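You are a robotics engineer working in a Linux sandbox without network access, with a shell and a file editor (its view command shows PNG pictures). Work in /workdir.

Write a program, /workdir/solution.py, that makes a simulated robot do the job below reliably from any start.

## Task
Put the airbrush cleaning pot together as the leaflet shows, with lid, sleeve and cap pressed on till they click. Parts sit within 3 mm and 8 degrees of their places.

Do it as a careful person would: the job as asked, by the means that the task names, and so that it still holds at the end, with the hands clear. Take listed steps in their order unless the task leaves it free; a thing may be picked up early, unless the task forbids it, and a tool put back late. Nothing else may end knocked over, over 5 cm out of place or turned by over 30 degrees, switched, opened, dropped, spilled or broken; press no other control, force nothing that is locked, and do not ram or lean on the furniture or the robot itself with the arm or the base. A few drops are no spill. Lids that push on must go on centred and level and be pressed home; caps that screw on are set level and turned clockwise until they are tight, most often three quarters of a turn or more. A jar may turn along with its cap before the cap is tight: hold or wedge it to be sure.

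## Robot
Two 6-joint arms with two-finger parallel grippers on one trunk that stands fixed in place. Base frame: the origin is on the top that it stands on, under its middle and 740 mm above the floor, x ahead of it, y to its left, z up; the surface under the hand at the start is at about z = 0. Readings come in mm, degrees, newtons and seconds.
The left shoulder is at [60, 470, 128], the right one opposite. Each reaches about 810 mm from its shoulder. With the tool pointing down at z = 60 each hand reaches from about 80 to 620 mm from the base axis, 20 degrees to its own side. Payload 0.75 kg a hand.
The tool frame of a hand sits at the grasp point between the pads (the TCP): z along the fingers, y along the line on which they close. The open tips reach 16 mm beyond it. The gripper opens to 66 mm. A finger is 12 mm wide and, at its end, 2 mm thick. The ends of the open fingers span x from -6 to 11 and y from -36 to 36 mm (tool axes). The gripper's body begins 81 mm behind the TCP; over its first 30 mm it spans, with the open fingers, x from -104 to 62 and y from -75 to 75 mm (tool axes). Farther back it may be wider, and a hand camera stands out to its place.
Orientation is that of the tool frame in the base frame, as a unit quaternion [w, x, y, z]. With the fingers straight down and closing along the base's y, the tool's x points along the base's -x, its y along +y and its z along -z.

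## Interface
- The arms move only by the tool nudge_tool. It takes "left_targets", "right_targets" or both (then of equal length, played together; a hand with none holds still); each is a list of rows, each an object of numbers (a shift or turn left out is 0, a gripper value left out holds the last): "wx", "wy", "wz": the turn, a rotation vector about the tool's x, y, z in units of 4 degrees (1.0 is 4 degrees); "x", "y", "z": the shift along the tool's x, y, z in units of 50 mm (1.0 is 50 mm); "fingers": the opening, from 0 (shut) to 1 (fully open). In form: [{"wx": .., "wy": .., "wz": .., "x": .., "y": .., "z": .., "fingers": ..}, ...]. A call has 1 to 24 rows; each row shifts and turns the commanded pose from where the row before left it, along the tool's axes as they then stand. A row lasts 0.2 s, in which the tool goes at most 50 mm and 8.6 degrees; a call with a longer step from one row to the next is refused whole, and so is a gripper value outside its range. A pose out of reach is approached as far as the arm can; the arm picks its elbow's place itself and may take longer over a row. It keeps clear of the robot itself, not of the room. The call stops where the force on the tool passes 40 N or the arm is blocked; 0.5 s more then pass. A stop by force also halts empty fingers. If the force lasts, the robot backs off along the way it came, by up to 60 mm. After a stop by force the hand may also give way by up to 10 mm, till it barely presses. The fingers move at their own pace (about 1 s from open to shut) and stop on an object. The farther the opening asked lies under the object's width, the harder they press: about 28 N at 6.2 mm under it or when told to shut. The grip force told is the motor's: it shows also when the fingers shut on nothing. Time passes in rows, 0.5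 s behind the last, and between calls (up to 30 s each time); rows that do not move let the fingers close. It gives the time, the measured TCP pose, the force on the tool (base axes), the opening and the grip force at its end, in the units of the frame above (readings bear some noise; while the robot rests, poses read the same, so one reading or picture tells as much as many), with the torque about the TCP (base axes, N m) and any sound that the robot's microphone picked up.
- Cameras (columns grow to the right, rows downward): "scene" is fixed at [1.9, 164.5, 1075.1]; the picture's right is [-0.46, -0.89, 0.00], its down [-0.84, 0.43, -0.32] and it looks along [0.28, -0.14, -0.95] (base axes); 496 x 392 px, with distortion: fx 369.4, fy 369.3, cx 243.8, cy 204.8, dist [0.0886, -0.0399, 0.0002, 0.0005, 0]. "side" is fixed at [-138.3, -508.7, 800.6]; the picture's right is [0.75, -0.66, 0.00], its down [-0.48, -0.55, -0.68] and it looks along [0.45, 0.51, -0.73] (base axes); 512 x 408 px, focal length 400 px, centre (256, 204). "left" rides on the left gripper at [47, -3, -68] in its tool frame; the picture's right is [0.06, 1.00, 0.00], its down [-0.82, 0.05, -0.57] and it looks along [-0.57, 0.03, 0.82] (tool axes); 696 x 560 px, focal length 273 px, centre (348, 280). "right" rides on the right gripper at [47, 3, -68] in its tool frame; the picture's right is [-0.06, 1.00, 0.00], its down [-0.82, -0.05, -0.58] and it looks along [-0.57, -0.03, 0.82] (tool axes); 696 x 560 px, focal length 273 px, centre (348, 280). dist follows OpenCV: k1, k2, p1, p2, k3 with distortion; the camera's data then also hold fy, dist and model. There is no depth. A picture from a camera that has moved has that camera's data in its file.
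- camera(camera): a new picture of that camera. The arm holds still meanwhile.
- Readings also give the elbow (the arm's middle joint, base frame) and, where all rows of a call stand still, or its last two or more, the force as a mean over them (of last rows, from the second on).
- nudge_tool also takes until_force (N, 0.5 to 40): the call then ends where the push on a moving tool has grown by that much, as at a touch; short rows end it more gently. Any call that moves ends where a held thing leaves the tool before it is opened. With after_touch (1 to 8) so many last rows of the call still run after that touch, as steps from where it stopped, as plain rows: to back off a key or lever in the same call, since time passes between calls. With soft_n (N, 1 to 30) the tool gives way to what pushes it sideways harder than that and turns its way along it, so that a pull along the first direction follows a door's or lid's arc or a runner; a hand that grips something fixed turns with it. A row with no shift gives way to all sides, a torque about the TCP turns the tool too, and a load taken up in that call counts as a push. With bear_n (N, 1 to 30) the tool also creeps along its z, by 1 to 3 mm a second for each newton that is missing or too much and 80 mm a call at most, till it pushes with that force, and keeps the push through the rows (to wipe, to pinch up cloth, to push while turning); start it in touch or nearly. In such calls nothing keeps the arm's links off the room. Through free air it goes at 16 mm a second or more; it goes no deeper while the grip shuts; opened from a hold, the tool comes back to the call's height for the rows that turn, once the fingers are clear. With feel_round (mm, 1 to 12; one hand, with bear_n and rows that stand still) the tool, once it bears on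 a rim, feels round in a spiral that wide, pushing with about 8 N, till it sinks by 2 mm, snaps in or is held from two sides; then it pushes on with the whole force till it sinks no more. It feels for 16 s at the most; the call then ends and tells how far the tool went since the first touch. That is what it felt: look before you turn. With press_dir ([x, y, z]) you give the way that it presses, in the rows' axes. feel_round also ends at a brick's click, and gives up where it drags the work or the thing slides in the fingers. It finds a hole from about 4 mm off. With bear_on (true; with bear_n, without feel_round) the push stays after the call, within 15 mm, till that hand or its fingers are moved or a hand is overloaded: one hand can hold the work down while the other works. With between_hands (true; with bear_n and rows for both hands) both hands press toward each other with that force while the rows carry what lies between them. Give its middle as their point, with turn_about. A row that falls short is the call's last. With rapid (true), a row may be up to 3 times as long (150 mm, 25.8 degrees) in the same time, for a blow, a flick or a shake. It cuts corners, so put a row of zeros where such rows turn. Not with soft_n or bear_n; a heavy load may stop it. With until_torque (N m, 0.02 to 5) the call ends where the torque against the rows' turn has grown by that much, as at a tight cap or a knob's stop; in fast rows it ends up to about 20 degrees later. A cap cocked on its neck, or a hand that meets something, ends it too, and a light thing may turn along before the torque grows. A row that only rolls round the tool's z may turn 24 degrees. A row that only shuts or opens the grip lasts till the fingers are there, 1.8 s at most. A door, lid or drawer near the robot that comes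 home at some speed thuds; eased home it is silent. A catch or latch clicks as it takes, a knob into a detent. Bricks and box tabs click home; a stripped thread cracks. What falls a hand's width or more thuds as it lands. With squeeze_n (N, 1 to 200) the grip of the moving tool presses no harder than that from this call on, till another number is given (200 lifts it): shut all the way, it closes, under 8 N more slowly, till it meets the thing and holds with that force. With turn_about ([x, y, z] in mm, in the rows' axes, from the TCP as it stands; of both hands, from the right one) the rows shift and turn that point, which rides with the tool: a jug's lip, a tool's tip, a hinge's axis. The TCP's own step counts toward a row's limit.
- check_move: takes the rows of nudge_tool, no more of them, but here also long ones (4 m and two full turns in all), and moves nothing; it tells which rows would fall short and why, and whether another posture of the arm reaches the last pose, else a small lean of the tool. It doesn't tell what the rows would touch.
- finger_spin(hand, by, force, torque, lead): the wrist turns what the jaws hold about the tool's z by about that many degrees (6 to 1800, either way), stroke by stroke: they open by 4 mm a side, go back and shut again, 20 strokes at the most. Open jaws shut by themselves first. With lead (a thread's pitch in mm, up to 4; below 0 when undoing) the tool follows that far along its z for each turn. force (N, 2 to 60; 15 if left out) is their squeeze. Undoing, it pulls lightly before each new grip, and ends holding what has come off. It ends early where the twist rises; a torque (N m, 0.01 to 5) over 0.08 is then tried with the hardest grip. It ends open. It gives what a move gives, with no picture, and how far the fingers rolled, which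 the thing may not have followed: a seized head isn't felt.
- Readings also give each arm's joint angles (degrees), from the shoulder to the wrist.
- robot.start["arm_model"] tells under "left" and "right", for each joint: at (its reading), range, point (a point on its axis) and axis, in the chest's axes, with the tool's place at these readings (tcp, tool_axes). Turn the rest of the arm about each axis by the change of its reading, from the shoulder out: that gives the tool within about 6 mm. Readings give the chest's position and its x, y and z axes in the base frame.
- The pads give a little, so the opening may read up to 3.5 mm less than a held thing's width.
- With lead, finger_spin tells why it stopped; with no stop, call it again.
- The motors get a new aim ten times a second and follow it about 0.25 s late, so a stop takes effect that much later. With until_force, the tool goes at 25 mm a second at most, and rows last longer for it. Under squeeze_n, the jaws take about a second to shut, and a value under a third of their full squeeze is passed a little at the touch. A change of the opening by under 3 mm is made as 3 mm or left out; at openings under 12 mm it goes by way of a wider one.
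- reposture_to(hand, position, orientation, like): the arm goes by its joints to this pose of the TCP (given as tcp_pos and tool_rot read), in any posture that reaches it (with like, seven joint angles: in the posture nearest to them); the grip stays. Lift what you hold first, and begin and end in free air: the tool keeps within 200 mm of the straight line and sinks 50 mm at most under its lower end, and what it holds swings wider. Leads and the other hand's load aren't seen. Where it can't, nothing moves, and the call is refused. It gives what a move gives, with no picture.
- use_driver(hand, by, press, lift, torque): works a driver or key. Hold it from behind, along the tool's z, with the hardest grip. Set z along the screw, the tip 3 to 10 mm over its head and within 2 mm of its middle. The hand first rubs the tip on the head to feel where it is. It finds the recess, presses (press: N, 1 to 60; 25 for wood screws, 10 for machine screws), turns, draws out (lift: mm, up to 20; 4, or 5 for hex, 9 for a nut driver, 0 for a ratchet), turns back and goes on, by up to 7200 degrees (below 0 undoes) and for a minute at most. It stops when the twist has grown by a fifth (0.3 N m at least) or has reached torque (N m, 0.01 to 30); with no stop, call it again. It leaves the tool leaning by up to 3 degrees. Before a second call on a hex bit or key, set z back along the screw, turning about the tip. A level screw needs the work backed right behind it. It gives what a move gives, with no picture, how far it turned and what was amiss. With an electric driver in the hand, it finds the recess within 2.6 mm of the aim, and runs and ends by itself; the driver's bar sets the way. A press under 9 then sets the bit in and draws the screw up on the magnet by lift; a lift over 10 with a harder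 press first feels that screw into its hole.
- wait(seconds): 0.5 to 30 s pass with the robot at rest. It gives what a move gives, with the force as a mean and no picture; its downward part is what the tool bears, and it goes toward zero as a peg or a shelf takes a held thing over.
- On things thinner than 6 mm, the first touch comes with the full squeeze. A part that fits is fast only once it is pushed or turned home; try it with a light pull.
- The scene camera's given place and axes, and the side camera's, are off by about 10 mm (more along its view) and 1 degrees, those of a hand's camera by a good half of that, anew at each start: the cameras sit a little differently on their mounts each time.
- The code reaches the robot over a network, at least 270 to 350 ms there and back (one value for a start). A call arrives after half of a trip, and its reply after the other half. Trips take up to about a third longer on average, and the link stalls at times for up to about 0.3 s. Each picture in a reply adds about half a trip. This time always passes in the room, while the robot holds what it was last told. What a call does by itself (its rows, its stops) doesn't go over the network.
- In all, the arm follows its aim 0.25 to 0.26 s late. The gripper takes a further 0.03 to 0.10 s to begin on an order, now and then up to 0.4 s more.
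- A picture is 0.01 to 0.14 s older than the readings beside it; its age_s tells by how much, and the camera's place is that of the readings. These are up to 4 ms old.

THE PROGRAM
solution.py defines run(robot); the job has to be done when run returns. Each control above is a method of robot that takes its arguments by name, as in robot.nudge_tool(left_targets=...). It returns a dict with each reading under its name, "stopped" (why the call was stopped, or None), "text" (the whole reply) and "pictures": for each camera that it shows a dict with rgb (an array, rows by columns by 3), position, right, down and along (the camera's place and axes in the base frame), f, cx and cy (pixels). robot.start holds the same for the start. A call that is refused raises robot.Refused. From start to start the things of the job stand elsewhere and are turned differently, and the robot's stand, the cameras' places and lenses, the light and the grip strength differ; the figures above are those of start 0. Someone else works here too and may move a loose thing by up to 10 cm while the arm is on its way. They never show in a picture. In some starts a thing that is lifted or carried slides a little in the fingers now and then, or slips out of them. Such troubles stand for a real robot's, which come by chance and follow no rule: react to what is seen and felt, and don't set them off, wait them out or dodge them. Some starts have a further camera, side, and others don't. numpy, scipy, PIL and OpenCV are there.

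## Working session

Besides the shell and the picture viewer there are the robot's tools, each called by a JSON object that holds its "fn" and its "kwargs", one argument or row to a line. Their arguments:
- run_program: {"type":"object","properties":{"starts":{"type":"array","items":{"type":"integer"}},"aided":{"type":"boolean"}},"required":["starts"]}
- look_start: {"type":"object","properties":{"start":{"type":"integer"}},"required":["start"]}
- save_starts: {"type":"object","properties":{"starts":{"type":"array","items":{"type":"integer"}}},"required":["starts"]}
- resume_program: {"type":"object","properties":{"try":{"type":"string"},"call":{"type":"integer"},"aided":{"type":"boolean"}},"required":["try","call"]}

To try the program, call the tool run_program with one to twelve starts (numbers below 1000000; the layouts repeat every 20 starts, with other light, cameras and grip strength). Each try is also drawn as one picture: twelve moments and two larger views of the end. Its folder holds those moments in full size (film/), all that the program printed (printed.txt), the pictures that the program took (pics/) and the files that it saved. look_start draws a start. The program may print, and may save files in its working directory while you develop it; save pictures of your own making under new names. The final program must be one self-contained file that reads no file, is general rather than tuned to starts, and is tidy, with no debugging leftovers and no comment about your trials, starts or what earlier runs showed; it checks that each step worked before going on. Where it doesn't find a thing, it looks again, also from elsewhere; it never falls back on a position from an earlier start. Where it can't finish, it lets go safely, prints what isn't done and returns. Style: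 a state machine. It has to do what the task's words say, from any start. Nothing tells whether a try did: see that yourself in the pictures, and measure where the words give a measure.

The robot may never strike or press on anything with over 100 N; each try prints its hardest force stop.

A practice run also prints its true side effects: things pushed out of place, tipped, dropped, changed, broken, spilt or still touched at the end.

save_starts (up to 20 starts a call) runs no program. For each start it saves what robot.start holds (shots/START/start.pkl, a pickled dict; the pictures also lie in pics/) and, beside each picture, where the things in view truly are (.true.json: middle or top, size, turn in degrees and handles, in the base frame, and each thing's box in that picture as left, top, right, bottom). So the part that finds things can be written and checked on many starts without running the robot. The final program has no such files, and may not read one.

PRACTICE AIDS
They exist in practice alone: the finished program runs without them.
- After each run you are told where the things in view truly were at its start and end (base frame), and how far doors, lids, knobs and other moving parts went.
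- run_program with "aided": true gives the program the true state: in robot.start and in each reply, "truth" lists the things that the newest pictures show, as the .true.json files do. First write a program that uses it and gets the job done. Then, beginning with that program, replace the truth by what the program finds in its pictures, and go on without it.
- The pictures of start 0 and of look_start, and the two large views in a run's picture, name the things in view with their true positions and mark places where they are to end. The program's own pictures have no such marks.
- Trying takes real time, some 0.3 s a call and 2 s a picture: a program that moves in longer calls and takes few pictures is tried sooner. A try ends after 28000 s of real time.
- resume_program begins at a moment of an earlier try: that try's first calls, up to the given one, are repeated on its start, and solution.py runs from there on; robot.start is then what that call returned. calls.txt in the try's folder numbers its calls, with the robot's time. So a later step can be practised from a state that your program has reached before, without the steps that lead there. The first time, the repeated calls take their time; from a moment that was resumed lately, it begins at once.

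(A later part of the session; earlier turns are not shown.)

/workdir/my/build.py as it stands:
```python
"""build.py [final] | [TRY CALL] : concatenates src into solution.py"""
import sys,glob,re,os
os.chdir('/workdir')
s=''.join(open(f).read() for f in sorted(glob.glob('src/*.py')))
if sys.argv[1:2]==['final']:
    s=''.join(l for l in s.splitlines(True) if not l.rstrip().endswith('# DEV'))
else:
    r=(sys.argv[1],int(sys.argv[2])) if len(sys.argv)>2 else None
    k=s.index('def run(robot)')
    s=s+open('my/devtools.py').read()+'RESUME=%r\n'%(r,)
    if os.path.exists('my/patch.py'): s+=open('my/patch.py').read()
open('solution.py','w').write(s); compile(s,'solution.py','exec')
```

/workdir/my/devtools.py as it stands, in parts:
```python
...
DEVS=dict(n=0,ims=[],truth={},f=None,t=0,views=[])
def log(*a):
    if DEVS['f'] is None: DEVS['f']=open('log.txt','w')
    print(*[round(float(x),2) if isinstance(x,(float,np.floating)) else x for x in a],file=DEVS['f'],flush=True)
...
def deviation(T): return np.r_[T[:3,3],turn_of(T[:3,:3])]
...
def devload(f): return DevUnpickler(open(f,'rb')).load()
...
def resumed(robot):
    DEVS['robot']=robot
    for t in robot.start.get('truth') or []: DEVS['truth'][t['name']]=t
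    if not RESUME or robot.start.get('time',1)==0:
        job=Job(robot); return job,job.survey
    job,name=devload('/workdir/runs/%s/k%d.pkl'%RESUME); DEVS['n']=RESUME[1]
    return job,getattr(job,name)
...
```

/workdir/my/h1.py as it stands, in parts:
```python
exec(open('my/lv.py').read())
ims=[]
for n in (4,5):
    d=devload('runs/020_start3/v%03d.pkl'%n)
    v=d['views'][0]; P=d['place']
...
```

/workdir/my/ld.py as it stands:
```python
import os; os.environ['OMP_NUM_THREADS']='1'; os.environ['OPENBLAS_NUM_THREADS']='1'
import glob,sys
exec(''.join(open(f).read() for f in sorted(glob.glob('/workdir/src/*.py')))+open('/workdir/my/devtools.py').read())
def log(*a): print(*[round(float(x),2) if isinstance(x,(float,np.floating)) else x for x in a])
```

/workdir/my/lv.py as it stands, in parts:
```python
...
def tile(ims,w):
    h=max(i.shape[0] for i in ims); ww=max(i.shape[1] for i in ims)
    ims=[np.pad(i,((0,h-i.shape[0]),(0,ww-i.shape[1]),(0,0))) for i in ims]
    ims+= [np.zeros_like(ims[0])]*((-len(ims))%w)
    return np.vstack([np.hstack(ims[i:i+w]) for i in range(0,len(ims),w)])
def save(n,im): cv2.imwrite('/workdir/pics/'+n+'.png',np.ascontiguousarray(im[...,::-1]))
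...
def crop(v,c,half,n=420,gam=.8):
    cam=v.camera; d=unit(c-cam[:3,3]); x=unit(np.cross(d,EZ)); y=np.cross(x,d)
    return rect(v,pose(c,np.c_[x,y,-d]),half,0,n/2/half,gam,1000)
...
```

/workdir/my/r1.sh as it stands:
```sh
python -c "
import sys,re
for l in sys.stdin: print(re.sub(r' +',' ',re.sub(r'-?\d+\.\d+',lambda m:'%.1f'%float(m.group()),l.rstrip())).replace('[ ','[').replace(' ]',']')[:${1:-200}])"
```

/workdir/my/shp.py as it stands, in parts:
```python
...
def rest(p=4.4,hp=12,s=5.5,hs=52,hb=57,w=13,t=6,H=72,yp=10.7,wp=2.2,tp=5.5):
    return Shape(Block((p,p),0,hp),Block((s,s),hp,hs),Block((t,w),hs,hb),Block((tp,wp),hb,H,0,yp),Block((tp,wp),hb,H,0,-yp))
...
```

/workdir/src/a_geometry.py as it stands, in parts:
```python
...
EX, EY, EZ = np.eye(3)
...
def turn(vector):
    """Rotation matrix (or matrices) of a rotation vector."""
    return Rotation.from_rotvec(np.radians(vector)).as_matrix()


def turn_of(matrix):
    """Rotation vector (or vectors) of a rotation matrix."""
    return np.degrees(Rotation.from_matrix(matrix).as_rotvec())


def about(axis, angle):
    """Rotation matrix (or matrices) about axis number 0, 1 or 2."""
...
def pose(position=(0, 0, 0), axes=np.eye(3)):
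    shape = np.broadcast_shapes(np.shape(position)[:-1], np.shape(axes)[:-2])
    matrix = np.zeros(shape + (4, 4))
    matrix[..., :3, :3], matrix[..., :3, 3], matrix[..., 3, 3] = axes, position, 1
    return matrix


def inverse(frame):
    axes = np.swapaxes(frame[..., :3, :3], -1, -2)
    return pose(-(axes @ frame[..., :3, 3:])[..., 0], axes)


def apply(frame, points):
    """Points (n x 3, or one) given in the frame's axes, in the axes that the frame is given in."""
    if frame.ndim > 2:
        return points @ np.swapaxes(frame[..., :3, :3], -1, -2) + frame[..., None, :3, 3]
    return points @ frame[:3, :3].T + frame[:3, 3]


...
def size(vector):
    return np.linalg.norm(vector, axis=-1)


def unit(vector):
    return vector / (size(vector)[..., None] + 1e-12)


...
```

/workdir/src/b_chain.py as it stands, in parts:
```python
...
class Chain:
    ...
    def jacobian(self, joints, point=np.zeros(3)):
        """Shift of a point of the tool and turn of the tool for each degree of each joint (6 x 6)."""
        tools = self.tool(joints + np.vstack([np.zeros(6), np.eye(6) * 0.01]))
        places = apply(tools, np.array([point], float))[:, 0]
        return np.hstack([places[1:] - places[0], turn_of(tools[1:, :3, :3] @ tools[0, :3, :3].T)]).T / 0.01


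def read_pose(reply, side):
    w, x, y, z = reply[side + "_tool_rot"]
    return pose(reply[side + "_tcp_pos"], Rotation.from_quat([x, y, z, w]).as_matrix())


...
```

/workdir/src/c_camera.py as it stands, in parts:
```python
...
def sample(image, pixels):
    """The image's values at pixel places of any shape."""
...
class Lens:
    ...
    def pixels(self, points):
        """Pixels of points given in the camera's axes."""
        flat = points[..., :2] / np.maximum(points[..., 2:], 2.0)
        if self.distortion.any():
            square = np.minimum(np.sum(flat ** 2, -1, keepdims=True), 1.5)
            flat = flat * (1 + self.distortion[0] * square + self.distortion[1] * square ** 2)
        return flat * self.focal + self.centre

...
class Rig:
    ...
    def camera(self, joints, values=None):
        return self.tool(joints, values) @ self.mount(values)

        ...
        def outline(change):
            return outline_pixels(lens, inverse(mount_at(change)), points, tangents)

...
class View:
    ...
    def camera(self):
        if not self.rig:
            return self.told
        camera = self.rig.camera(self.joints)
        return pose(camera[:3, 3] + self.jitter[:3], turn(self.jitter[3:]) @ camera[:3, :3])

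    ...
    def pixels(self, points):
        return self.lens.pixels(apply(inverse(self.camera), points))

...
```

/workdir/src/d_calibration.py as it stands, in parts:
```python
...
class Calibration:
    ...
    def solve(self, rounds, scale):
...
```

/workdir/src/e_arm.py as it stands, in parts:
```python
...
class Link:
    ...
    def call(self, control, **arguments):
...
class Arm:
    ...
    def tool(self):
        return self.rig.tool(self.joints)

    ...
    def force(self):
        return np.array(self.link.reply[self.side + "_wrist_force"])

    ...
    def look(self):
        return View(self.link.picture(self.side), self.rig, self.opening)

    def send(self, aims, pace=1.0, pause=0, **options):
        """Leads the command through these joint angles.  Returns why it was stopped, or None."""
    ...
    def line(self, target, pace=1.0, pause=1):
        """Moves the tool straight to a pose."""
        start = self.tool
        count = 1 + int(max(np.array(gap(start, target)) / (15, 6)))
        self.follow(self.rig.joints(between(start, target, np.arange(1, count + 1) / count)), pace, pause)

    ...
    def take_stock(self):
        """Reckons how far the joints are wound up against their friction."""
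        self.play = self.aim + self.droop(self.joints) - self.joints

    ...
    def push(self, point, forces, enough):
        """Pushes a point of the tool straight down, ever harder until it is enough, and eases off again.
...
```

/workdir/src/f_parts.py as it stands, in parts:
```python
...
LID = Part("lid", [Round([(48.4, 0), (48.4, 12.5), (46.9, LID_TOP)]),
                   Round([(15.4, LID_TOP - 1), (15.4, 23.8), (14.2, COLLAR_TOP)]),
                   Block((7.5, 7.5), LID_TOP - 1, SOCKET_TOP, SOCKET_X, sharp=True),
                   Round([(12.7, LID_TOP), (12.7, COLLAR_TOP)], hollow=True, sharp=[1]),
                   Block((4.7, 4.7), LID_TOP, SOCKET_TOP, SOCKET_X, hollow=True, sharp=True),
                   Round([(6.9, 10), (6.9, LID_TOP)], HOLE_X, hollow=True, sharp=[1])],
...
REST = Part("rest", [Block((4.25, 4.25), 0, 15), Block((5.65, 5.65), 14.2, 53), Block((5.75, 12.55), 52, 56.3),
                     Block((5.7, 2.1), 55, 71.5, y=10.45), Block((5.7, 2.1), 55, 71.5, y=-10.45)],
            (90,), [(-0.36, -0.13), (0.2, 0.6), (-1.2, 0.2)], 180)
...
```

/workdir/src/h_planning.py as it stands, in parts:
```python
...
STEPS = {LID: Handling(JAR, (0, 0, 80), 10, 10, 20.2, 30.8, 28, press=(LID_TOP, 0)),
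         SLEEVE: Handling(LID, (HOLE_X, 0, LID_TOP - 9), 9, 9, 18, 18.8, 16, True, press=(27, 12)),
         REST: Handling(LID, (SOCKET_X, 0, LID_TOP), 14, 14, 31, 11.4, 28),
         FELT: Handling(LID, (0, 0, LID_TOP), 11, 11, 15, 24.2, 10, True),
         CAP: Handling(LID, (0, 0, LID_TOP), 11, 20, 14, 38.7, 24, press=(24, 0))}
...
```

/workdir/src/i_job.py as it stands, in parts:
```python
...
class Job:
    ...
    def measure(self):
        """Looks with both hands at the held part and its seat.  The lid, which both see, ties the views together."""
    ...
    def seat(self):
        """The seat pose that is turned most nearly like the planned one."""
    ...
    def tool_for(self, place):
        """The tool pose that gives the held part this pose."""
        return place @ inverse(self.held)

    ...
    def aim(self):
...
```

View /workdir/pics/g1.png

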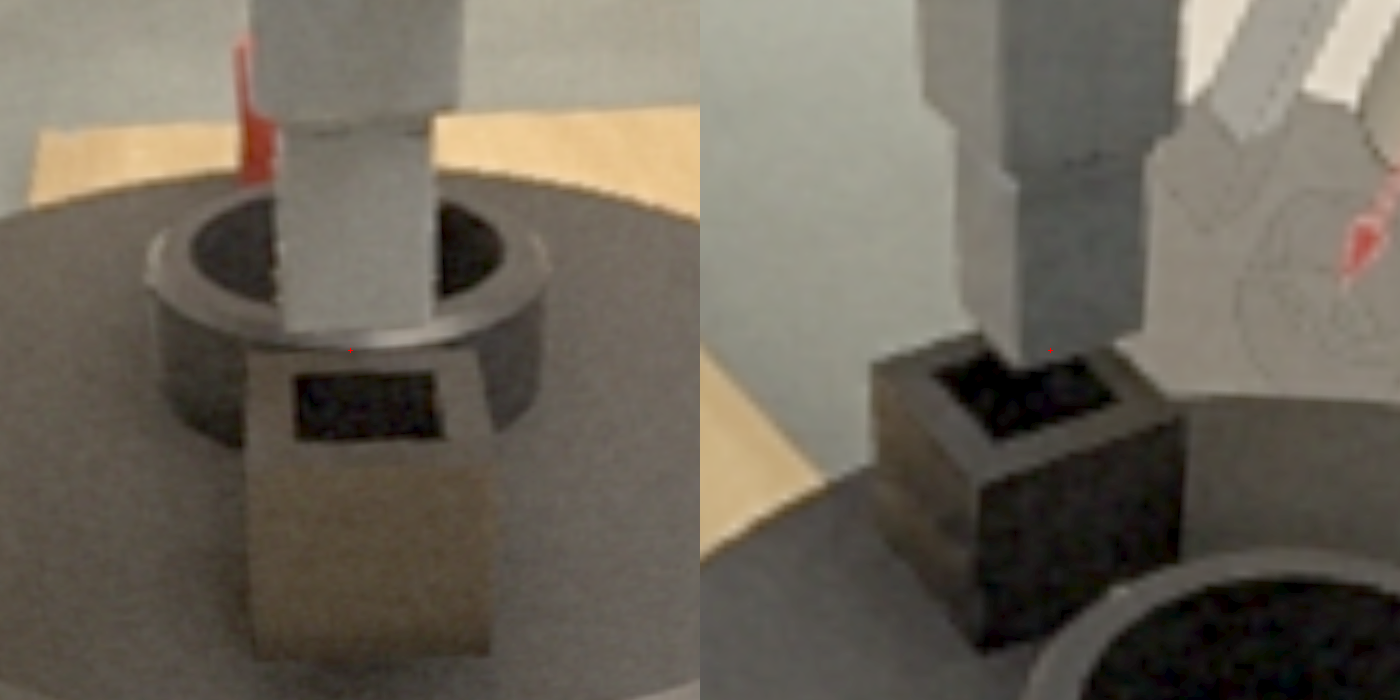

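```bash
cd /workdir; cat > my/h2.py <<'E'
exec(open('my/lv.py').read())
def edge(v,P,a,b,out,span=1.6):
    t=np.linspace(.25,.75,12)[:,None]; pts=np.array(a)+t*(np.array(b)-np.array(a))
    s=np.arange(-span,span+.001,.05)
    Q=pts[:,None]+s[:,None]*np.array(out,float)
    im=(v.rgb.astype(np.float32)/255)
    res=[]
    for g in (1,2.2):
        pr=sample((im**g).astype(np.float32),v.pixels(apply(P,Q.reshape(-1,3))).reshape(len(t),len(s),2)).mean(0)
        d=size(pr[8:]-pr[:-8]); w=np.clip(d-.5*d.max(),0,None)
        res.append((w*s[4:-4]).sum()/w.sum())
    return res
R=[]
for k in range(0,20):
    n=2+4*k
    L=devload('runs/020_start3/v%03d.pkl'%n); S=devload('runs/020_start3/v%03d.pkl'%(n+1)); H=devload('runs/020_start3/v%03d.pkl'%(n+2)); H2=devload('runs/020_start3/v%03d.pkl'%(n+3))
    own=H['views'][0]; side=H2['views'][0]; lid=L['place']; rest=H['place']
    if rest[:3,0]@lid[:3,0]<0: rest=rest@pose(axes=about(2,180))
    row={}
    for nm,v in (('own',own),('side',side)):
        h=4.7;z=28;X=-32
        row[nm+' hole x-']=edge(v,lid,(X-h,-h,z),(X-h,h,z),-EX); row[nm+' hole x+']=edge(v,lid,(X+h,-h,z),(X+h,h,z),EX)
        row[nm+' hole y-']=edge(v,lid,(X-h,-h,z),(X+h,-h,z),-EY); row[nm+' hole y+']=edge(v,lid,(X-h,h,z),(X+h,h,z),EY)
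    h=4.25
    row['own peg y-']=edge(own,rest,(-h,-h,0),(-h,-h,12),-EY); row['own peg y+']=edge(own,rest,(-h,h,0),(-h,h,12),EY)
    row['own peg bottom']=edge(own,rest,(-h,-h,0),(-h,h,0),-EZ)
    e=apply(inverse(rest),side.camera[:3,3]); sx,sy=np.sign(e[:2])
    row['side peg c1']=edge(side,rest,(-sx*h,sy*h,0),(-sx*h,sy*h,12),(-sx,sy,0),1.2); row['side peg c2']=edge(side,rest,(sx*h,-sy*h,0),(sx*h,-sy*h,12),(sx,-sy,0),1.2)
    row['side peg bot y']=edge(side,rest,(-h,sy*h,0),(h,sy*h,0),-EZ); row['side peg bot x']=edge(side,rest,(sx*h,-h,0),(sx*h,h,0),-EZ)
    h=5.65
    row['own shaft y-']=edge(own,rest,(-h,-h,14),(-h,-h,24),-EY); row['own shaft y+']=edge(own,rest,(-h,h,14),(-h,h,24),EY)
    row['side shaft c1']=edge(side,rest,(-sx*h,sy*h,14),(-sx*h,sy*h,24),(-sx,sy,0),1.2); row['side shaft c2']=edge(side,rest,(sx*h,-sy*h,14),(sx*h,-sy*h,24),(sx,-sy,0),1.2)
    R.append(row)
print(e,apply(inverse(rest),own.camera[:3,3]))
for k in R[0]:
    a=np.array([r[k] for r in R]); print(k,np.median(a,0),a.std(0))
E
python my/h2.py
```

```text
[114.07 -60.74  69.52] [-99.98   4.79  46.27]
own hole x- [-0.02  0.08] [0.03 0.03]
own hole x+ [-0.11  0.02] [0.03 0.03]
own hole y- [-0.11  0.02] [0.1  0.07]
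own hole y+ [-0.09 -0.01] [0.03 0.05]
side hole x- [0.02 0.16] [0.03 0.16]
side hole x+ [-0.23 -0.1 ] [0.02 0.02]
side hole y- [-0.11  0.01] [0.01 0.02]
side hole y+ [-0.06  0.07] [0.04 0.03]
own peg y- [0.36 0.41] [0.29 0.28]
own peg y+ [ 0.21 -0.05] [0.39 0.49]
own peg bottom [0.64 0.54] [0.13 0.12]
side peg c1 [0.   0.01] [0.03 0.03]
side peg c2 [0.02 0.05] [0.05 0.06]
side peg bot y [0.63 0.67] [0.15 0.14]
side peg bot x [0.59 0.65] [0.09 0.09]
own shaft y- [0.2  0.23] [0.03 0.03]
own shaft y+ [0.07 0.08] [0.04 0.04]
side shaft c1 [-0.03 -0.01] [0.04 0.04]
side shaft c2 [-0.02  0.04] [0.05 0.07]
```

```bash
cd /workdir; cat > my/patch.py <<'E'
def creep(arm,target,point,floor,step=1.0):
    goal,heights=apply(target,point),[]
    for _ in range(70):
        miss=goal-apply(arm.tool,point); heights.append(-miss[2]); DEVS['trace'].append(miss)
        if heights[-1]<.5 or len(heights)>4 and heights[-1]<floor and heights[-4]-heights[-1]<.5*step: break
        twist=turn_of(target[:3,:3]@arm.tool[:3,:3].T)
        down=-step if heights[-1]>floor+2 or size(miss[:2])<.35 or heights[-1]<floor else -.1
        wish=np.r_[(.4 if heights[-1]>floor-.5 else 0)*miss[:2],down,.2*twist]
        if arm.send([arm.aim+np.linalg.solve(arm.chain.jacobian(arm.joints,point),wish)]): break
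    arm.take_stock()
def run(robot):
    job, state = resumed(robot)
    job.aim()
    arm=job.plan.arm; step=STEPS[REST]
    where = lambda: deviation(inverse(job.seat()) @ arm.tool @ job.held)
    def at(x,y,z,tilt=(0,0,0)): return job.tool_for(job.seat()@pose((x,y,z),turn(np.array(tilt,float))))
    for trial,(x,y) in enumerate([(0,0),(-.5,0),(-1,0),(-.3,0),(-.7,0),(0,0),(-.5,.4),(-.5,-.4),(-1,.3),(-.2,-.2)]):
        foot=job.held[:3,3]
        arm.line(at(x,y,21),.2); DEVS['trace']=[]
        creep(arm,at(x,y,9),foot,6.2)
        M=-np.array(DEVS['trace'])@job.seat()[:3,:3]+(x,y,9); k=np.argmax(M[:,2]<14.7) if M[:,2].min()<14.7 else len(M)-1
        log('try',x,y,len(M),*M[max(k-1,0):k+2],'end',where(),arm.force[2])
        held=job.held; job.measure(); log('   seen',where(),'held',deviation(job.grasp0@job.held)[[0,2,4]])
        arm.push(foot,(8,13,18),lambda: log('     ',where()) or where()[2]<9)
        job.measure(); log('   seen',where(),'held',deviation(job.grasp0@job.held)[[0,2,4]])
        arm.line(at(*where()[:2],20),.15,pause=0)
        arm.line(at(0,0,26),.3,pause=2)
        L0=job.room.places[LID]; job.measure(); log('   pot moved',deviation(inverse(L0)@job.room.places[LID])[[0,1,5]],'held',deviation(job.grasp0@job.held)[[0,2,4]])
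E
python my/build.py 014_start3 166
```

```text
(no output)
```

{"fn": "resume_program", "kwargs": {
  "try": "014_start3",
  "call": 166,
  "aided": true
}}

```text
start 3: the program crashed; ended at 618 s after 266 calls; force stops 0; side effects: pot rest is still touched; picture: runs/021_start3/film.png
truly, at the start (base frame, mm): glass jar middle [348.0, 13.0, 57.0], turned 26.0 degrees; forked rest middle [203.0, 286.0, 18.0], turned -164.0 degrees; felt filter middle [235.0, 170.0, 22.0], turned 29.0 degrees; pot lid middle [208.0, 78.0, 26.0], turned 76.0 degrees; rubber inlet sleeve middle [220.0, -265.0, 21.0], turned -89.0 degrees; filter cap middle [325.0, -162.0, 24.0], turned -45.0 degrees; cleaning pot leaflet middle [528.0, -12.0, 133.0], turned -90.0 degrees; work board middle [255.0, 27.0, 12.0], turned -88.0 degrees
truly, at the end (base frame, mm): glass jar middle [352.0, 23.0, 57.0], turned 24.0 degrees; forked rest middle [355.0, 54.0, 156.0], turned -93.0 degrees; felt filter middle [235.0, 169.0, 22.0], turned 29.0 degrees; pot lid middle [352.0, 23.0, 106.0], turned -95.0 degrees; rubber inlet sleeve middle [349.0, -9.0, 111.0], turned -179.0 degrees; filter cap middle [325.0, -162.0, 24.0], turned -45.0 degrees; work board middle [255.0, 27.0, 12.0], turned -88.0 degrees; cleaning pot leaflet middle [528.0, -12.0, 133.0], turned -90.0 degrees
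Traceback (most recent call last):
  File "solution.py", line 1686, in run
    L0=job.room.places[LID]; job.measure(); log('   pot moved',deviation(inverse(L0)@job.room.places[LID])[[0,1,5]],'held',deviation(job.grasp0@job.held)[[0,2,4]])
                             ~~~~~~~~~~~^^
  File "solution.py", line 1363, in measure
    self.check_base(own, [load])
    ~~~~~~~~~~~~~~~^^^^^^^^^^^^^
  File "solution.py", line 1350, in check_base
    raise Trouble("the pot is not where it was")
<run_path>.Trouble: the pot is not where it was
```

```bash
cd /workdir; cat runs/021_start3/log.txt | sed 's/np.float64//g' | sh my/r1.sh 170 | head -120
```

```text
 0 held rest [(0.9)] [-0.1 0.4 -0.9 0.5 0.1 0.9] 10.8
 1 lid lid 0.9 [0.1 -0. -0.1 0.0 -0. -0.1]
watch lean 40 bend 80 q4 -3 q5 36 q6 6 | 157.5
 2 lid lid 0.9 [-0.1 0.2 0.2 0.0 0.0 0.]
 3 side lid 1.0 [0.3 0.2 -0.0 -0.0 -0.1 -0.1]
 4 held rest [(0.9)] [-0.8 0.4 -0.8 0.5 0.6 0.9] 10.8
 5 held rest [(0.9)] [-0.8 0.4 -0.8 0.5 0.6 0.9] 10.8
try 0 0 24 [-0.7 -0.7 15.9] [-0.5 -0.6 14.2] [-0.2 -0.4 14.3] end [0.4 -0.5 14.1 -0.1 -0. -0.1] 1.7
 6 lid lid 1.0 [0.2 0.1 -0.2 0.0 -0.1 -0.0]
 7 side lid 0.9 [0.0 0.1 0.1 -0.0 -0.1 -0.0]
 8 held rest [(0.9)] [-0.4 0.4 -0.7 0.5 0.5 0.9] 10.8
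 9 held rest [(0.9)] [-0.4 0.4 -0.7 0.5 0.5 0.9] 10.8
 seen [0.6 -0.6 14.5 -0.1 -0.1 -0.1] held [-0.4 -0.7 0.5]
 push 8 [2.2 -1.7 6.4] [0.1 -0.0 0.3 -0.6 -0.1 0.8] 2
 [0.3 -0.7 13.8 -0.0 -0.3 -0.2]
 push 13 [0. -2. 11.] [-0. -0.1 0.5 -0.7 -0.4 0.8] 2
 [0.4 -0.8 13.7 0.1 -0.3 0.0]
 push 18 [6.5 -3.7 19.3] [-0.0 -0.2 0.6 -0.7 -0.4 0.9] 2
 [0.1 -1.0 13.5 0.2 -0.3 -0.1]
 10 lid lid 1.0 [-0.1 -0.0 0.3 -0. -0. 0.0]
 11 side lid 0.9 [0.0 0.1 -0.2 -0.0 -0.1 -0.1]
 12 held rest [(0.9)] [-0.2 0.3 -0.6 0.5 0.2 0.9] 10.8
 13 held rest [(0.9)] [-0.2 0.3 -0.6 0.5 0.2 0.9] 10.8
 seen [0.5 -0.2 13.7 0.3 -0.6 0.1] held [-0.2 -0.6 0.2]
 14 lid lid 0.9 [-0.3 0.1 -0.2 -0.0 0.1 0.1]
 15 side lid 1.0 [0.1 0.1 0.1 -0.0 -0.1 -0.0]
 16 held rest [(0.9)] [-0.6 0.4 -0.4 0.6 0.8 1.0] 10.8
 17 held rest [(0.9)] [-0.6 0.4 -0.4 0.6 0.8 1.0] 10.8
 pot moved [-0.3 0.1 0.1] held [-0.6 -0.4 0.8]
try -0.5 0 14 [0.3 -0.3 15.3] [-0.8 -0.7 13.5] [-0.8 -0.6 13.5] end [-0.4 0.2 13.3 -0.1 -0.2 -0.0] 7.9
 18 lid lid 1.0 [0.8 0.4 -0.0 0.0 -0.0 -0.7]
 19 side lid 1.0 [0.2 0.3 0.1 -0.1 -0.1 -0.1]
 20 held rest [(0.9)] [-0.7 0.4 -0.6 0.5 0.6 1.0] 10.8
 21 held rest [(0.9)] [-0.7 0.4 -0.6 0.5 0.6 1.0] 10.8
 seen [-1.3 -0.5 13.2 -0.2 -0.4 0.7] held [-0.7 -0.6 0.6]
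 push 8 [-2.8 0.7 2.3] [-0.0 0.1 0.2 1.4 -0.4 -0.6] 2
 [-4.5 0.0 7.8 0.1 0.8 0.7]
 22 lid lid 1.0 [-2.1 -0.3 1.2 0.1 -1.4 -0.1]
 23 side lid 0.9 [0.1 0.3 -0.1 -0. -0.2 -0.0]
 24 held rest [(0.9)] [-0.9 0.6 -0.6 0.6 1.0 1.0] 10.8
 25 held rest [(0.9)] [-0.9 0.6 -0.6 0.6 1.0 1.0] 10.8
 seen [-2.5 -0.2 6.9 -0.4 2.8 1.0] held [-0.9 -0.6 1.0]
 26 lid lid 1.0 [-0.5 0.3 -1.1 -0.1 1.2 -0.5]
 27 side lid 1.0 [0.2 -0.0 0.0 -0.1 -0.0 0.0]
 28 held rest [(0.9)] [-1.1 0.5 -0.3 0.6 0.9 1.0] 10.8
 29 held rest [(0.9)] [-1.1 0.5 -0.3 0.6 0.9 1.0] 10.8
 pot moved [-0.5 0.3 -0.5] held [-1.1 -0.3 0.9]
try -1 0 18 [-1.1 -0.2 14.8] [-1.3 -0.8 13.5] [-1.2 -0.9 13.4] end [-1.3 -0.5 13.2 0.2 -0.2 -0.0] 5.4
 30 lid lid 1.0 [0.4 -0.1 0.1 -0. 0.1 -0.0]
 31 side lid 1.0 [0.1 0.1 -0.2 -0.0 -0.1 0.0]
 32 held rest [(0.8), (0.8), (0.8), (0.8)] [-1.5 0.4 -2.5 0.6 1.7 1.1] 10.8
 33 held rest [(0.8), (0.8), (0.8), (0.8)] [-1.5 0.4 -2.5 0.6 1.7 1.1] 10.8
 seen [-2.1 -0.5 10.9 0.2 0.4 0.0] held [-1.5 -2.5 1.7]
 push 8 [-1.3 0.5 2.4] [0. 0.3 0.0 0.6 0.0 -0.] 2
 [-3.4 -0.6 6.9 0.2 1.0 -0.2]
 34 lid lid 1.0 [-0.6 0.6 -0.0 0.1 0.0 1.0]
 35 side lid 0.9 [0.0 0.0 -0.0 -0.1 -0.1 0.0]
 36 held rest [(0.9)] [-1.0 0.6 -0.6 0.6 1.0 1.1] 10.8
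 37 held rest [(0.9)] [-1.0 0.6 -0.6 0.6 1.0 1.1] 10.8
 seen [-2.5 -0.3 9. 0.1 0.5 -1.2] held [-1.0 -0.6 1.0]
 38 lid lid 0.9 [-0.1 -0.1 -0.1 -0.1 -0.0 -0.2]
 39 side lid 1.0 [-0.0 0.2 -0.0 0.0 -0.1 -0.0]
 40 held rest [(0.9)] [-0.4 0.5 -0.2 0.6 0.8 1.1] 10.8
 41 held rest [(0.9)] [-0.4 0.5 -0.2 0.6 0.8 1.1] 10.8
 pot moved [-0.1 -0.1 -0.2] held [-0.4 -0.2 0.8]
try -0.3 0 13 [-0.8 -0.4 15.0] [-0.5 -0.1 14.5] [-0.4 0.7 14.5] end [-0.4 0.7 14.5 -0.0 0.1 0.1] 2.8
 42 lid lid 1.0 [-0.3 -0.1 -0.0 0.1 -0.0 0.1]
 43 side lid 0.9 [0.3 0.3 0.0 -0.0 -0.1 -0.1]
 44 held rest [(0.9)] [-0.5 0.4 -0.6 0.5 0.5 1.1] 10.8
 45 held rest [(0.9)] [-0.5 0.4 -0.6 0.5 0.5 1.1] 10.8
 seen [-0.2 0.8 14.1 -0.1 -0.3 0.1] held [-0.5 -0.6 0.5]
 push 8 [3.6 1.2 6.8] [0.0 0.0 0.1 0.1 -0.1 -0.2] 2
 [-0.7 0.8 13.2 -0.3 -0.2 0.2]
 push 13 [1.6 -1.6 10.4] [0.0 0.0 0.1 0.1 -0.1 -0.1] 2
 [-0.8 0.6 12.8 -0.3 -0.1 0.1]
 push 18 [4.3 -3.3 10.1] [-0.0 0.5 1.0 0.9 -0.2 0.1] 2
 [-5.2 -2.7 1.2 -0.7 1.3 -0.3]
 46 lid lid 1.0 [-3.3 -0.7 -0.1 0.0 -0.1 1.1]
 47 side lid 0.9 [0.3 0.0 0.1 -0.1 -0.1 -0.1]
 48 held rest [(0.9)] [-0.5 0.4 -0.7 0.6 0.1 1.1] 10.8
 49 held rest [(0.9)] [-0.5 0.4 -0.7 0.6 0.1 1.1] 10.8
 seen [-1.6 -0.5 2.0 -0.9 0.9 -1.0] held [-0.5 -0.7 0.1]
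 50 lid lid 0.9 [-0.4 -0.2 0.1 -0.1 0.1 0.5]
 51 side lid 1.0 [0.1 0.0 0.1 -0.0 -0.1 0.1]
 52 held rest [(0.9)] [-0.4 0.5 -0.3 0.7 0.6 1.2] 10.8
 53 held rest [(0.9)] [-0.4 0.5 -0.3 0.7 0.6 1.2] 10.8
 pot moved [-0.4 -0.2 0.5] held [-0.4 -0.3 0.6]
try -0.7 0 24 [-0.6 0.3 14.8] [-0.9 0.2 12.8] [-1.0 0.2 12.8] end [-1.1 0.1 12.7 -0.1 -0.1 0.1] 5.8
 54 lid lid 1.0 [0.3 -0.3 -0.3 0.0 -0.1 -0.1]
 55 side lid 1.0 [-0.2 0.4 0.3 0.0 -0.1 0.1]
 56 held rest [(0.9)] [-0.9 0.6 -0.5 0.7 1.0 1.2] 10.8
 57 held rest [(0.9)] [-0.9 0.6 -0.5 0.7 1.0 1.2] 10.8
 seen [-1.9 0.5 12.8 -0.1 0.5 0.1] held [-0.9 -0.5 1.0]
 push 8 [-4.5 3.1 0.5] [-0.1 -0.0 0.2 1.2 -0.2 -0.7] 2
 [-4.6 -0.2 9.3 -0.1 1.4 0.1]
 push 13 [0.3 -0.1 3.5] [-0.1 0.3 0.4 1.9 -0.1 -0.8] 2
 [-6.5 -1.5 3.7 -0.2 2.2 -0.2]
 58 lid lid 1.0 [-4.1 -1.2 1.8 0.6 -2.0 -0.3]
 59 side lid 0.9 [-0.2 0.7 -0.6 -0.2 0.6 0.5]
 60 held rest [(0.9)] [-1.0 0.6 -0.6 0.7 -0.3 1.2] 10.8
 61 held rest [(0.9)] [-1.0 0.6 -0.6 0.7 -0.3 1.2] 10.8
 seen [-2.3 -0.6 2.7 -1.3 3.0 0.5] held [-1.0 -0.6 -0.3]
 62 lid lid 0.9 [-0.8 0.9 -1.4 -0.5 1.8 -0.3]
 63 side lid 1.0 [-0.2 0.2 0.1 -0.1 0.0 0.1]
 64 held rest [(0.9)] [-0.8 0.5 -0.3 0.6 0.6 1.2] 10.8
 65 held rest [(0.9)] [-0.8 0.5 -0.3 0.6 0.6 1.2] 10.8
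 pot moved [-0.8 0.9 -0.3] held [-0.8 -0.3 0.6]
try 0 0 19 [-0.2 -0.8 15.3] [-0.0 -0.7 14.1] [0.4 -0.6 14.1] end [1.5 -0.2 14.1 -0.0 -0.5 -0.0] 4.1
 66 lid lid 1.0 [0.1 0.0 -0.3 -0.1 0.2 0.1]
 67 side lid 0.9 [-0.3 0.2 0.3 -0.0 -0.1 -0.1]
 68 held rest [(0.9)] [-0.4 0.4 -0.5 0.5 0.5 1.3] 10.8
 69 held rest [(0.9)] [-0.4 0.4 -0.5 0.5 0.5 1.3] 10.8
 seen [1.6 -0.2 14.1 -0.0 -0.7 -0.1] held [-0.4 -0.5 0.5]
 push 8 [4.3 -5.5 9.] [0.0 0.1 0.0 -0.1 0.0 0.3] 2
 [1.7 0. 13.9 0.1 -0.8 -0.3]
 push 13 [4.7 -4.9 13.3] [0.1 0.0 0.2 -0.4 -0.0 0.7] 2
 [1.6 -0.1 13.9 0.2 -0.9 -0.3]
 push 18 [9.1 -7.1 20.] [0.1 -0.0 0.3 -0.7 0.0 0.9] 2
 [1.4 -0.6 13.6 0.1 -1.0 -0.3]
 70 lid lid 1.0 [-0.3 -0.1 0.2 -0.0 0.0 0.0]Exception ignored on flushing sys.stdout:
BrokenPipeError: [Errno 32] Broken pipe
```

```bash
cd /workdir; cat > my/h1.py <<'E'
exec(open('my/lv.py').read())
ims=[]
run=sys.argv[1]
for k in (0,1):
  for n in map(int,sys.argv[2:]):
    d=devload('runs/%s/v%03d.pkl'%(run,n+k)); L=devload('runs/%s/v%03d.pkl'%(run,n-2))
    v=d['views'][0]; P=L['place']
    c=apply(P,np.array([-32,0,28.]))
    ims.append(crop(v,c,16,450,.6))
save('g1',tile(ims,len(sys.argv)-2))
E
python my/h1.py 021_start3 8 20 36 48
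```

```text
(no output)
```

View /workdir/pics/g1.png

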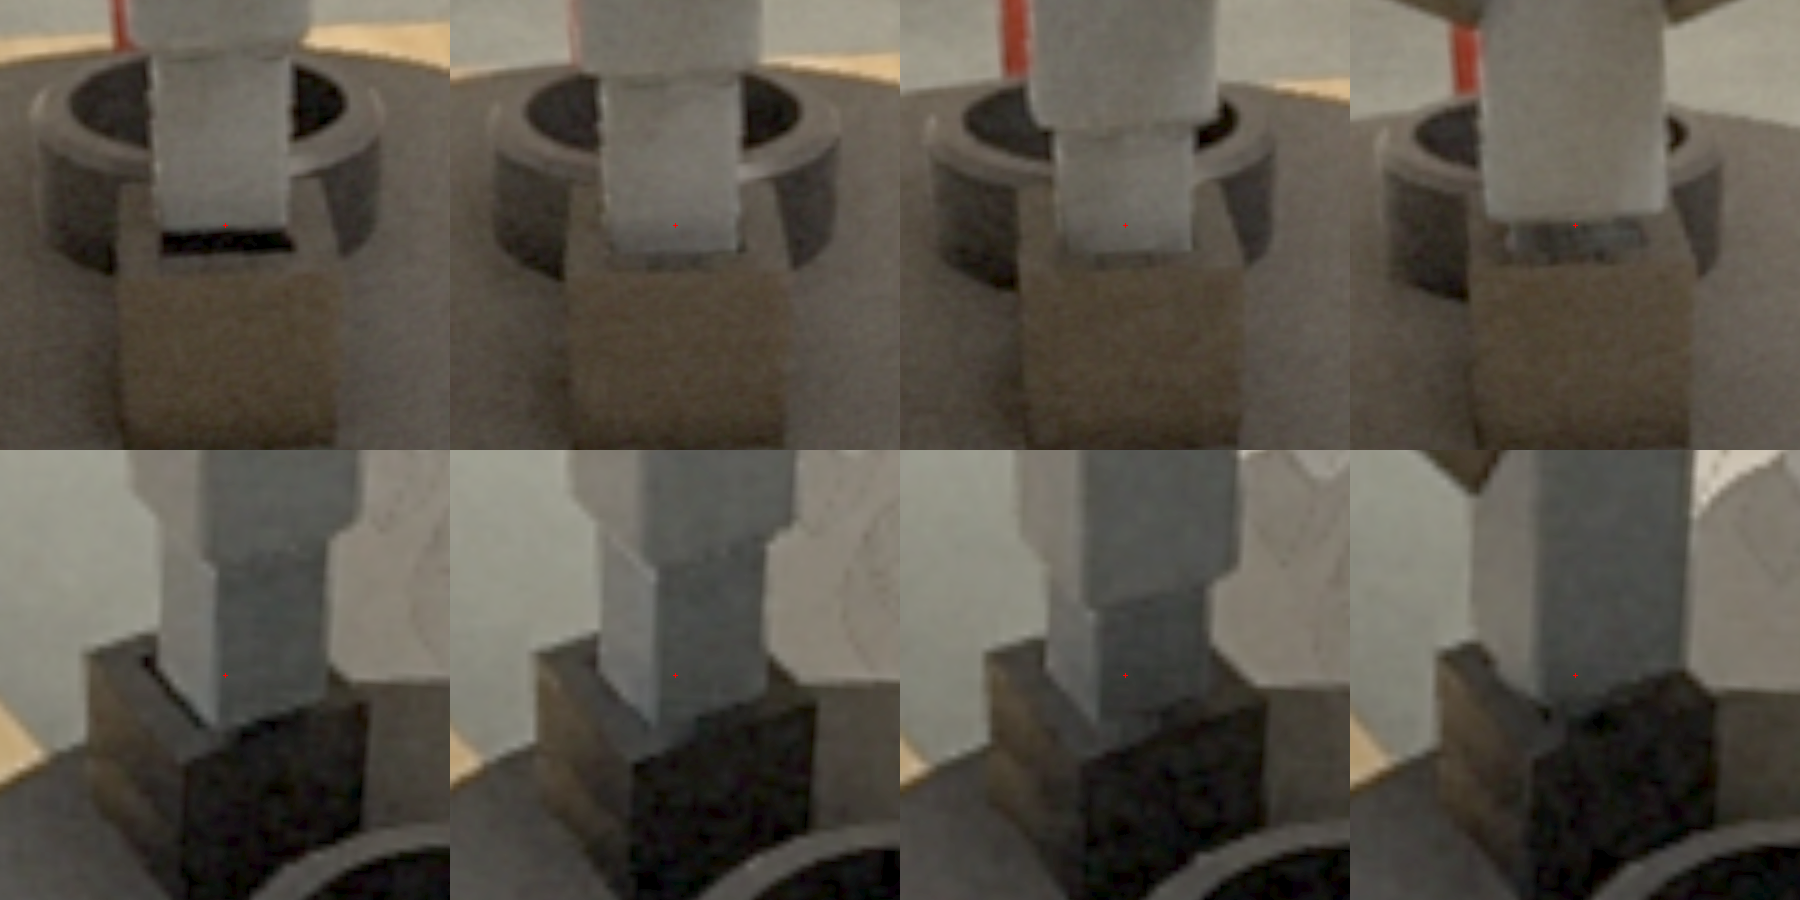

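```bash
cd /workdir; cat > my/h1.py <<'E'
exec(open('my/lv.py').read())
ims=[]
run=sys.argv[1]
N=600;H=15
for k in (0,1):
  for n in map(int,sys.argv[2:]):
    d=devload('runs/%s/v%03d.pkl'%(run,n+k)); L=devload('runs/%s/v%03d.pkl'%(run,n-2))
    v=d['views'][0]; P=L['place']
    c=apply(P,np.array([-32,0,30.]))
    im=crop(v,c,H,N,.6)
    cam=v.camera[:3,3]; dd=unit(c-cam); x=unit(np.cross(dd,EZ)); y=np.cross(x,dd)
    def pr(W):
        r=W-cam; r=r*(size(c-cam)/(r@dd))[:,None]+cam-c
        return np.c_[r@x+H,H-r@y]*N/2/H
    for part,pl,col in ((LID,P,(0,255,0)),(d['part'],d['place'],(255,0,255))):
        pts=part.outline(apply(inverse(pl),cam))[0]
        for p in pr(apply(pl,pts)): cv2.circle(im,tuple(np.round(p).astype(int)),2,col,-1)
    if k==0: print(n,deviation(inverse(P@pose((-32,0,14)))@d['place']))
    ims.append(im)
save('g1',tile(ims,len(sys.argv)-2))
E
python my/h1.py 021_start3 4 8 36
```

```text
4 [ 1.82  1.3  19.8   0.14  0.28  0.29]
8 [ 1.76  0.54 14.82 -0.06 -0.11 -0.11]
36 [-1.03  0.65  9.77  0.22  0.42 -1.22]
```

View /workdir/pics/g1.png

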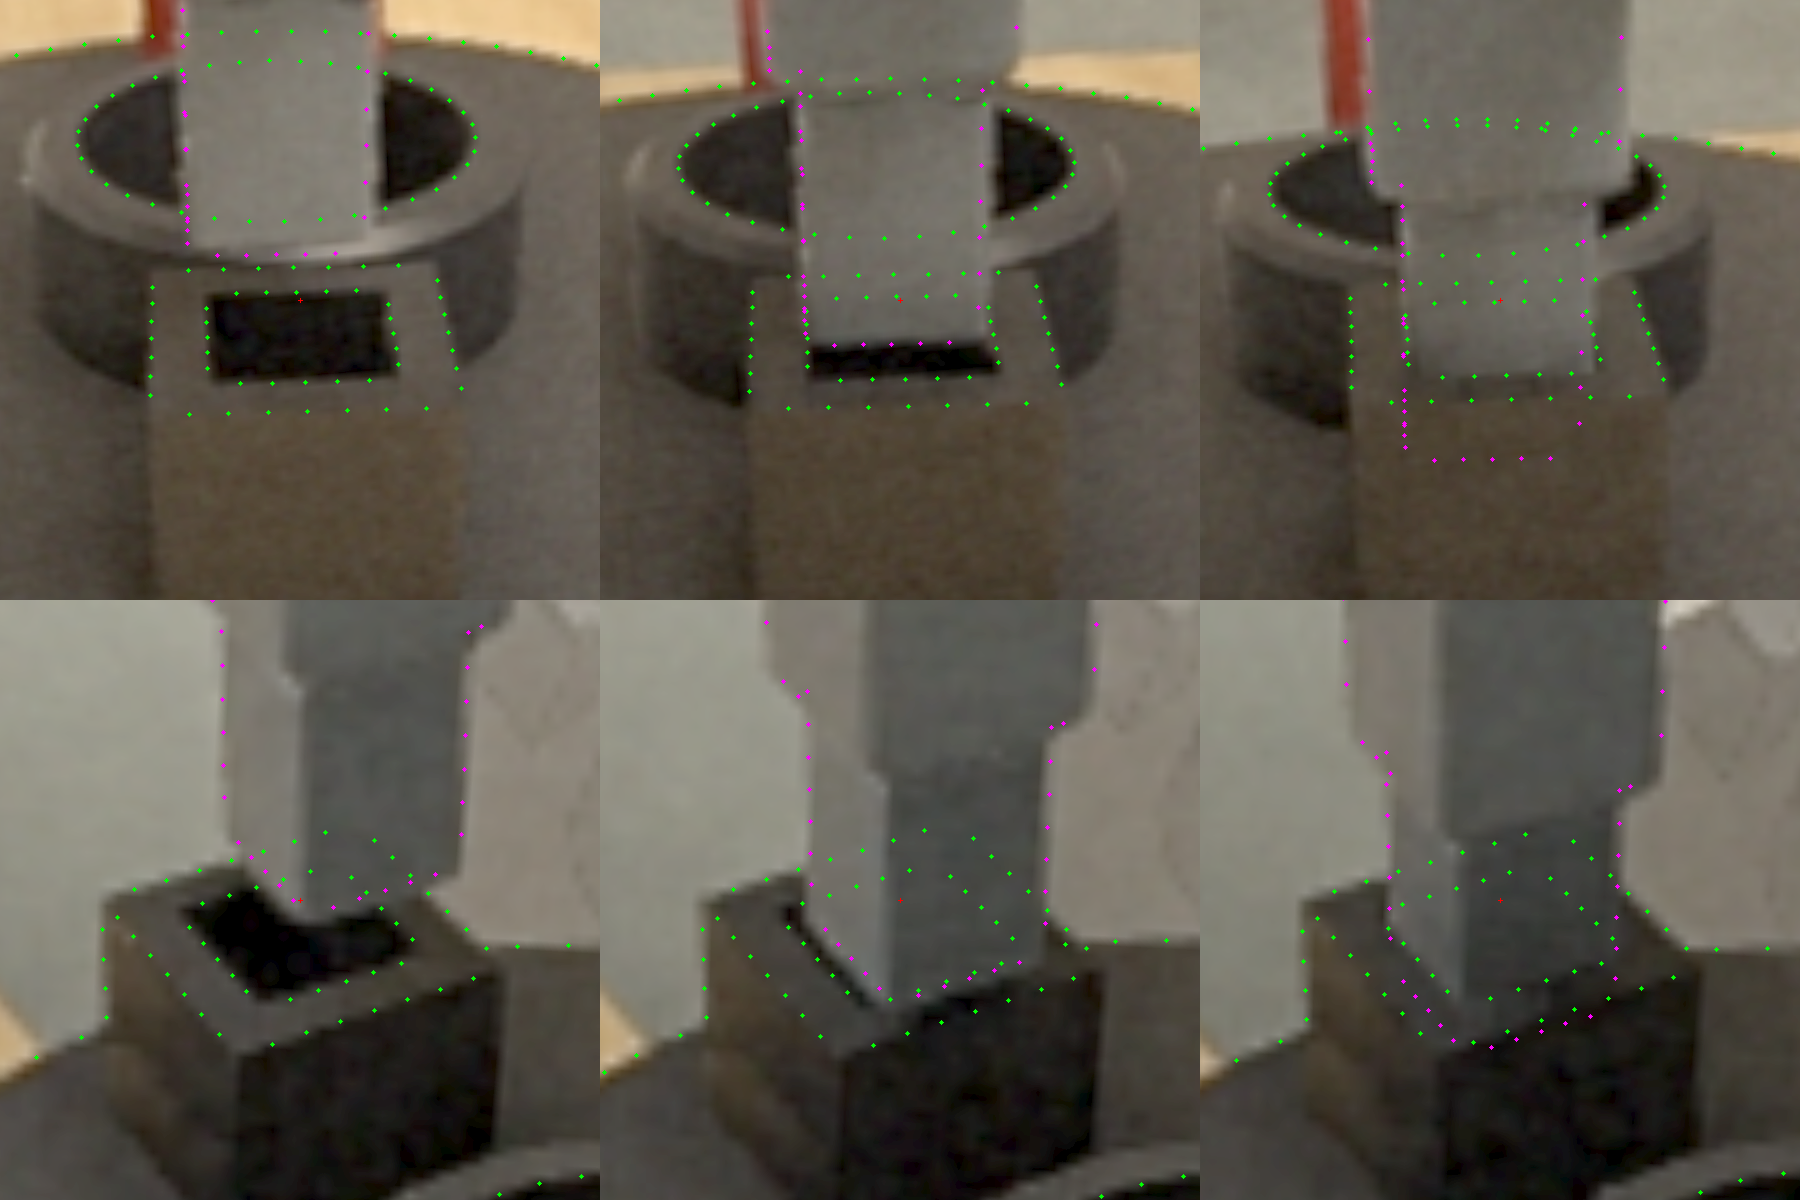

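```bash
cd /workdir; cat > my/patch.py <<'E'
def run(robot):
    job, state = resumed(robot)
    arm=job.plan.arm
    def at(x,y,z,tilt=(0,0,0)): return job.tool_for(job.seat()@pose((x,y,z),turn(np.array(tilt,float))))
    W=lambda T: deviation(inverse(job.seat())@T@job.held)
    for z in (30,24,34,22):
        arm.line(at(0,0,z),.3,pause=2)
        a=arm.tool; r=job.link.reply
        v=arm.look(); v2=arm.look()
        job.link.call('wait',seconds=.5); b=arm.tool
        v3=arm.look()
        job.link.call('wait',seconds=5); c=arm.tool
        v4=arm.look()
        log(W(a),W(v.tool),W(v2.tool),W(b),W(v3.tool),W(c),W(v4.tool),sep) if 0 else [log(n,W(t)) for n,t in (('reply',a),('v',v.tool),('v2',v2.tool),('wait',b),('v3',v3.tool),('wait5',c),('v4',v4.tool))]
        log('mount now',deviation(inverse(read_pose(job.link.reply,'left'))@v4.told),'start',deviation(arm.rig.told_mount))
        log(job.link.reply['left_tcp_pos'],job.link.reply['left_tool_rot'],job.link.reply['left_joint angles'],arm.joints)
E
python my/build.py 014_start3 166; python - <<'E'
import pickle
s=pickle.load(open('/workdir/shots/3/start.pkl','rb'))
print(s['left_tcp_pos'],s['left_tool_rot'],{k:v for k,v in s['pictures']['left'].items() if k!='rgb'})
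E
```

```text
[343.7, 87.2, 250.9] [-0.004, 0.0, 1.0, 0.005] {'position': array([296.8,  82.6, 319.6]), 'right': array([-0.0585,  0.9982,  0.0112]), 'down': array([0.8207, 0.0417, 0.5699]), 'along': array([ 0.5684,  0.0425, -0.8217]), 'f': 273.0, 'cx': 348.0, 'cy': 280.0, 'age_s': 0.035}
```

{"fn": "resume_program", "kwargs": {
  "try": "014_start3",
  "call": 166,
  "aided": true
}}

```text
start 3: the program ran to its end; ended at 366 s after 28 calls; force stops 0; side effects: pot rest is still touched; picture: runs/022_start3/film.png
truly, at the start (base frame, mm): glass jar middle [348.0, 13.0, 57.0], turned 26.0 degrees; forked rest middle [203.0, 286.0, 18.0], turned -164.0 degrees; felt filter middle [235.0, 170.0, 22.0], turned 29.0 degrees; pot lid middle [208.0, 78.0, 26.0], turned 76.0 degrees; rubber inlet sleeve middle [220.0, -265.0, 21.0], turned -89.0 degrees; filter cap middle [325.0, -162.0, 24.0], turned -45.0 degrees; cleaning pot leaflet middle [528.0, -12.0, 133.0], turned -90.0 degrees; work board middle [255.0, 27.0, 12.0], turned -88.0 degrees
truly, at the end (base frame, mm): glass jar middle [349.0, 12.0, 57.0], turned 27.0 degrees; forked rest middle [350.0, 43.0, 160.0], turned -93.0 degrees; felt filter middle [235.0, 170.0, 22.0], turned 29.0 degrees; pot lid middle [349.0, 12.0, 106.0], turned -92.0 degrees; rubber inlet sleeve middle [348.0, -19.0, 111.0], turned -176.0 degrees; filter cap middle [325.0, -162.0, 24.0], turned -45.0 degrees; work board middle [255.0, 27.0, 12.0], turned -88.0 degrees; cleaning pot leaflet middle [528.0, -12.0, 133.0], turned -90.0 degrees
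```

```bash
cd /workdir; cat runs/022_start3/log.txt
```

```text
reply [ 0.15  1.87 29.35  0.36 -0.16  0.25]
v [ 1.34  2.61 29.82  0.35 -0.11  0.24]
v2 [ 1.33  2.6  29.69  0.33 -0.1   0.24]
wait [-0.05  1.69 28.45  0.25 -0.05  0.28]
v3 [ 1.07  2.61 29.09  0.26 -0.03  0.29]
wait5 [-0.22  1.58 26.86  0.17  0.01  0.23]
v4 [ 0.67  2.22 27.11  0.12  0.08  0.31]
mount now [ 46.61  -3.44 -67.76 -28.14 -26.39  83.64] start [ 47.45  -3.91 -68.37 -28.15 -26.49  83.7 ]
[360.1, 56.4, 186.8] [0.33, 0.605, 0.631, -0.356] [38.9, 10.6, 0.0, 102.9, 67.4, 46.4, -89.6] [-38.84  10.65 102.77 -67.48  46.5   89.76]
reply [-0.01 -1.44 22.9  -0.27 -0.   -0.02]
v [ 0.84 -0.54 23.03 -0.23  0.   -0.05]
v2 [ 0.8  -0.74 22.46 -0.31  0.05 -0.07]
wait [-0.28 -1.94 21.8  -0.35  0.06 -0.07]
v3 [ 0.98 -1.22 22.01 -0.36  0.08 -0.1 ]
wait5 [-0.41 -2.42 20.68 -0.53  0.18 -0.25]
v4 [ 0.49 -1.53 21.06 -0.5   0.17 -0.16]
mount now [ 46.62  -3.28 -67.82 -28.23 -26.42  83.7 ] start [ 47.45  -3.91 -68.37 -28.15 -26.49  83.7 ]
[356.9, 56.4, 180.6] [0.324, 0.606, 0.631, -0.36] [39.0, 11.0, 0.0, 103.5, 68.2, 46.6, -90.6] [-38.94  11.05 103.41 -68.12  46.77  90.52]
reply [-0.03  0.68 33.62 -0.24  0.12  0.28]
v [ 1.25  1.66 34.01 -0.19  0.21  0.29]
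v2 [ 1.27  1.67 34.24 -0.17  0.19  0.29]
wait [ 0.24  1.26 34.32 -0.16  0.05  0.32]
v3 [ 1.43  1.95 35.04 -0.11  0.13  0.31]
wait5 [ 0.51  1.53 36.52  0.02 -0.12  0.33]
v4 [ 1.58  2.4  37.01  0.05 -0.05  0.32]
mount now [ 46.28  -3.15 -67.74 -28.09 -26.45  83.74] start [ 47.45  -3.91 -68.37 -28.15 -26.49  83.7 ]
[359.8, 55.8, 196.6] [0.33, 0.604, 0.631, -0.358] [38.9, 10.0, 0.0, 101.8, 66.2, 47.2, -87.7] [-38.87  10.02 101.75 -66.3   47.23  87.68]
reply [ 0.64 -0.06 20.48  0.16 -0.02  0.16]
v [ 1.34  0.5  20.75  0.14  0.03  0.12]
v2 [ 1.23  0.47 20.63  0.12  0.05  0.12]
wait [ 0.13 -0.62 19.98  0.01 -0.02  0.09]
v3 [ 1.12  0.1  20.11  0.05  0.06  0.12]
wait5 [ 0.11 -0.95 18.28 -0.24  0.09  0.04]
v4 [ 0.84 -0.32 18.68 -0.16  0.14  0.09]
mount now [ 46.61  -3.51 -67.98 -28.17 -26.4   83.77] start [ 47.45  -3.91 -68.37 -28.15 -26.49  83.7 ]
[358.2, 56.0, 178.1] [0.327, 0.605, 0.632, -0.358] [39.0, 11.2, 0.0, 103.8, 68.6, 46.0, -91.3] [-38.99  11.26 103.67 -68.66  46.12  91.24]
```

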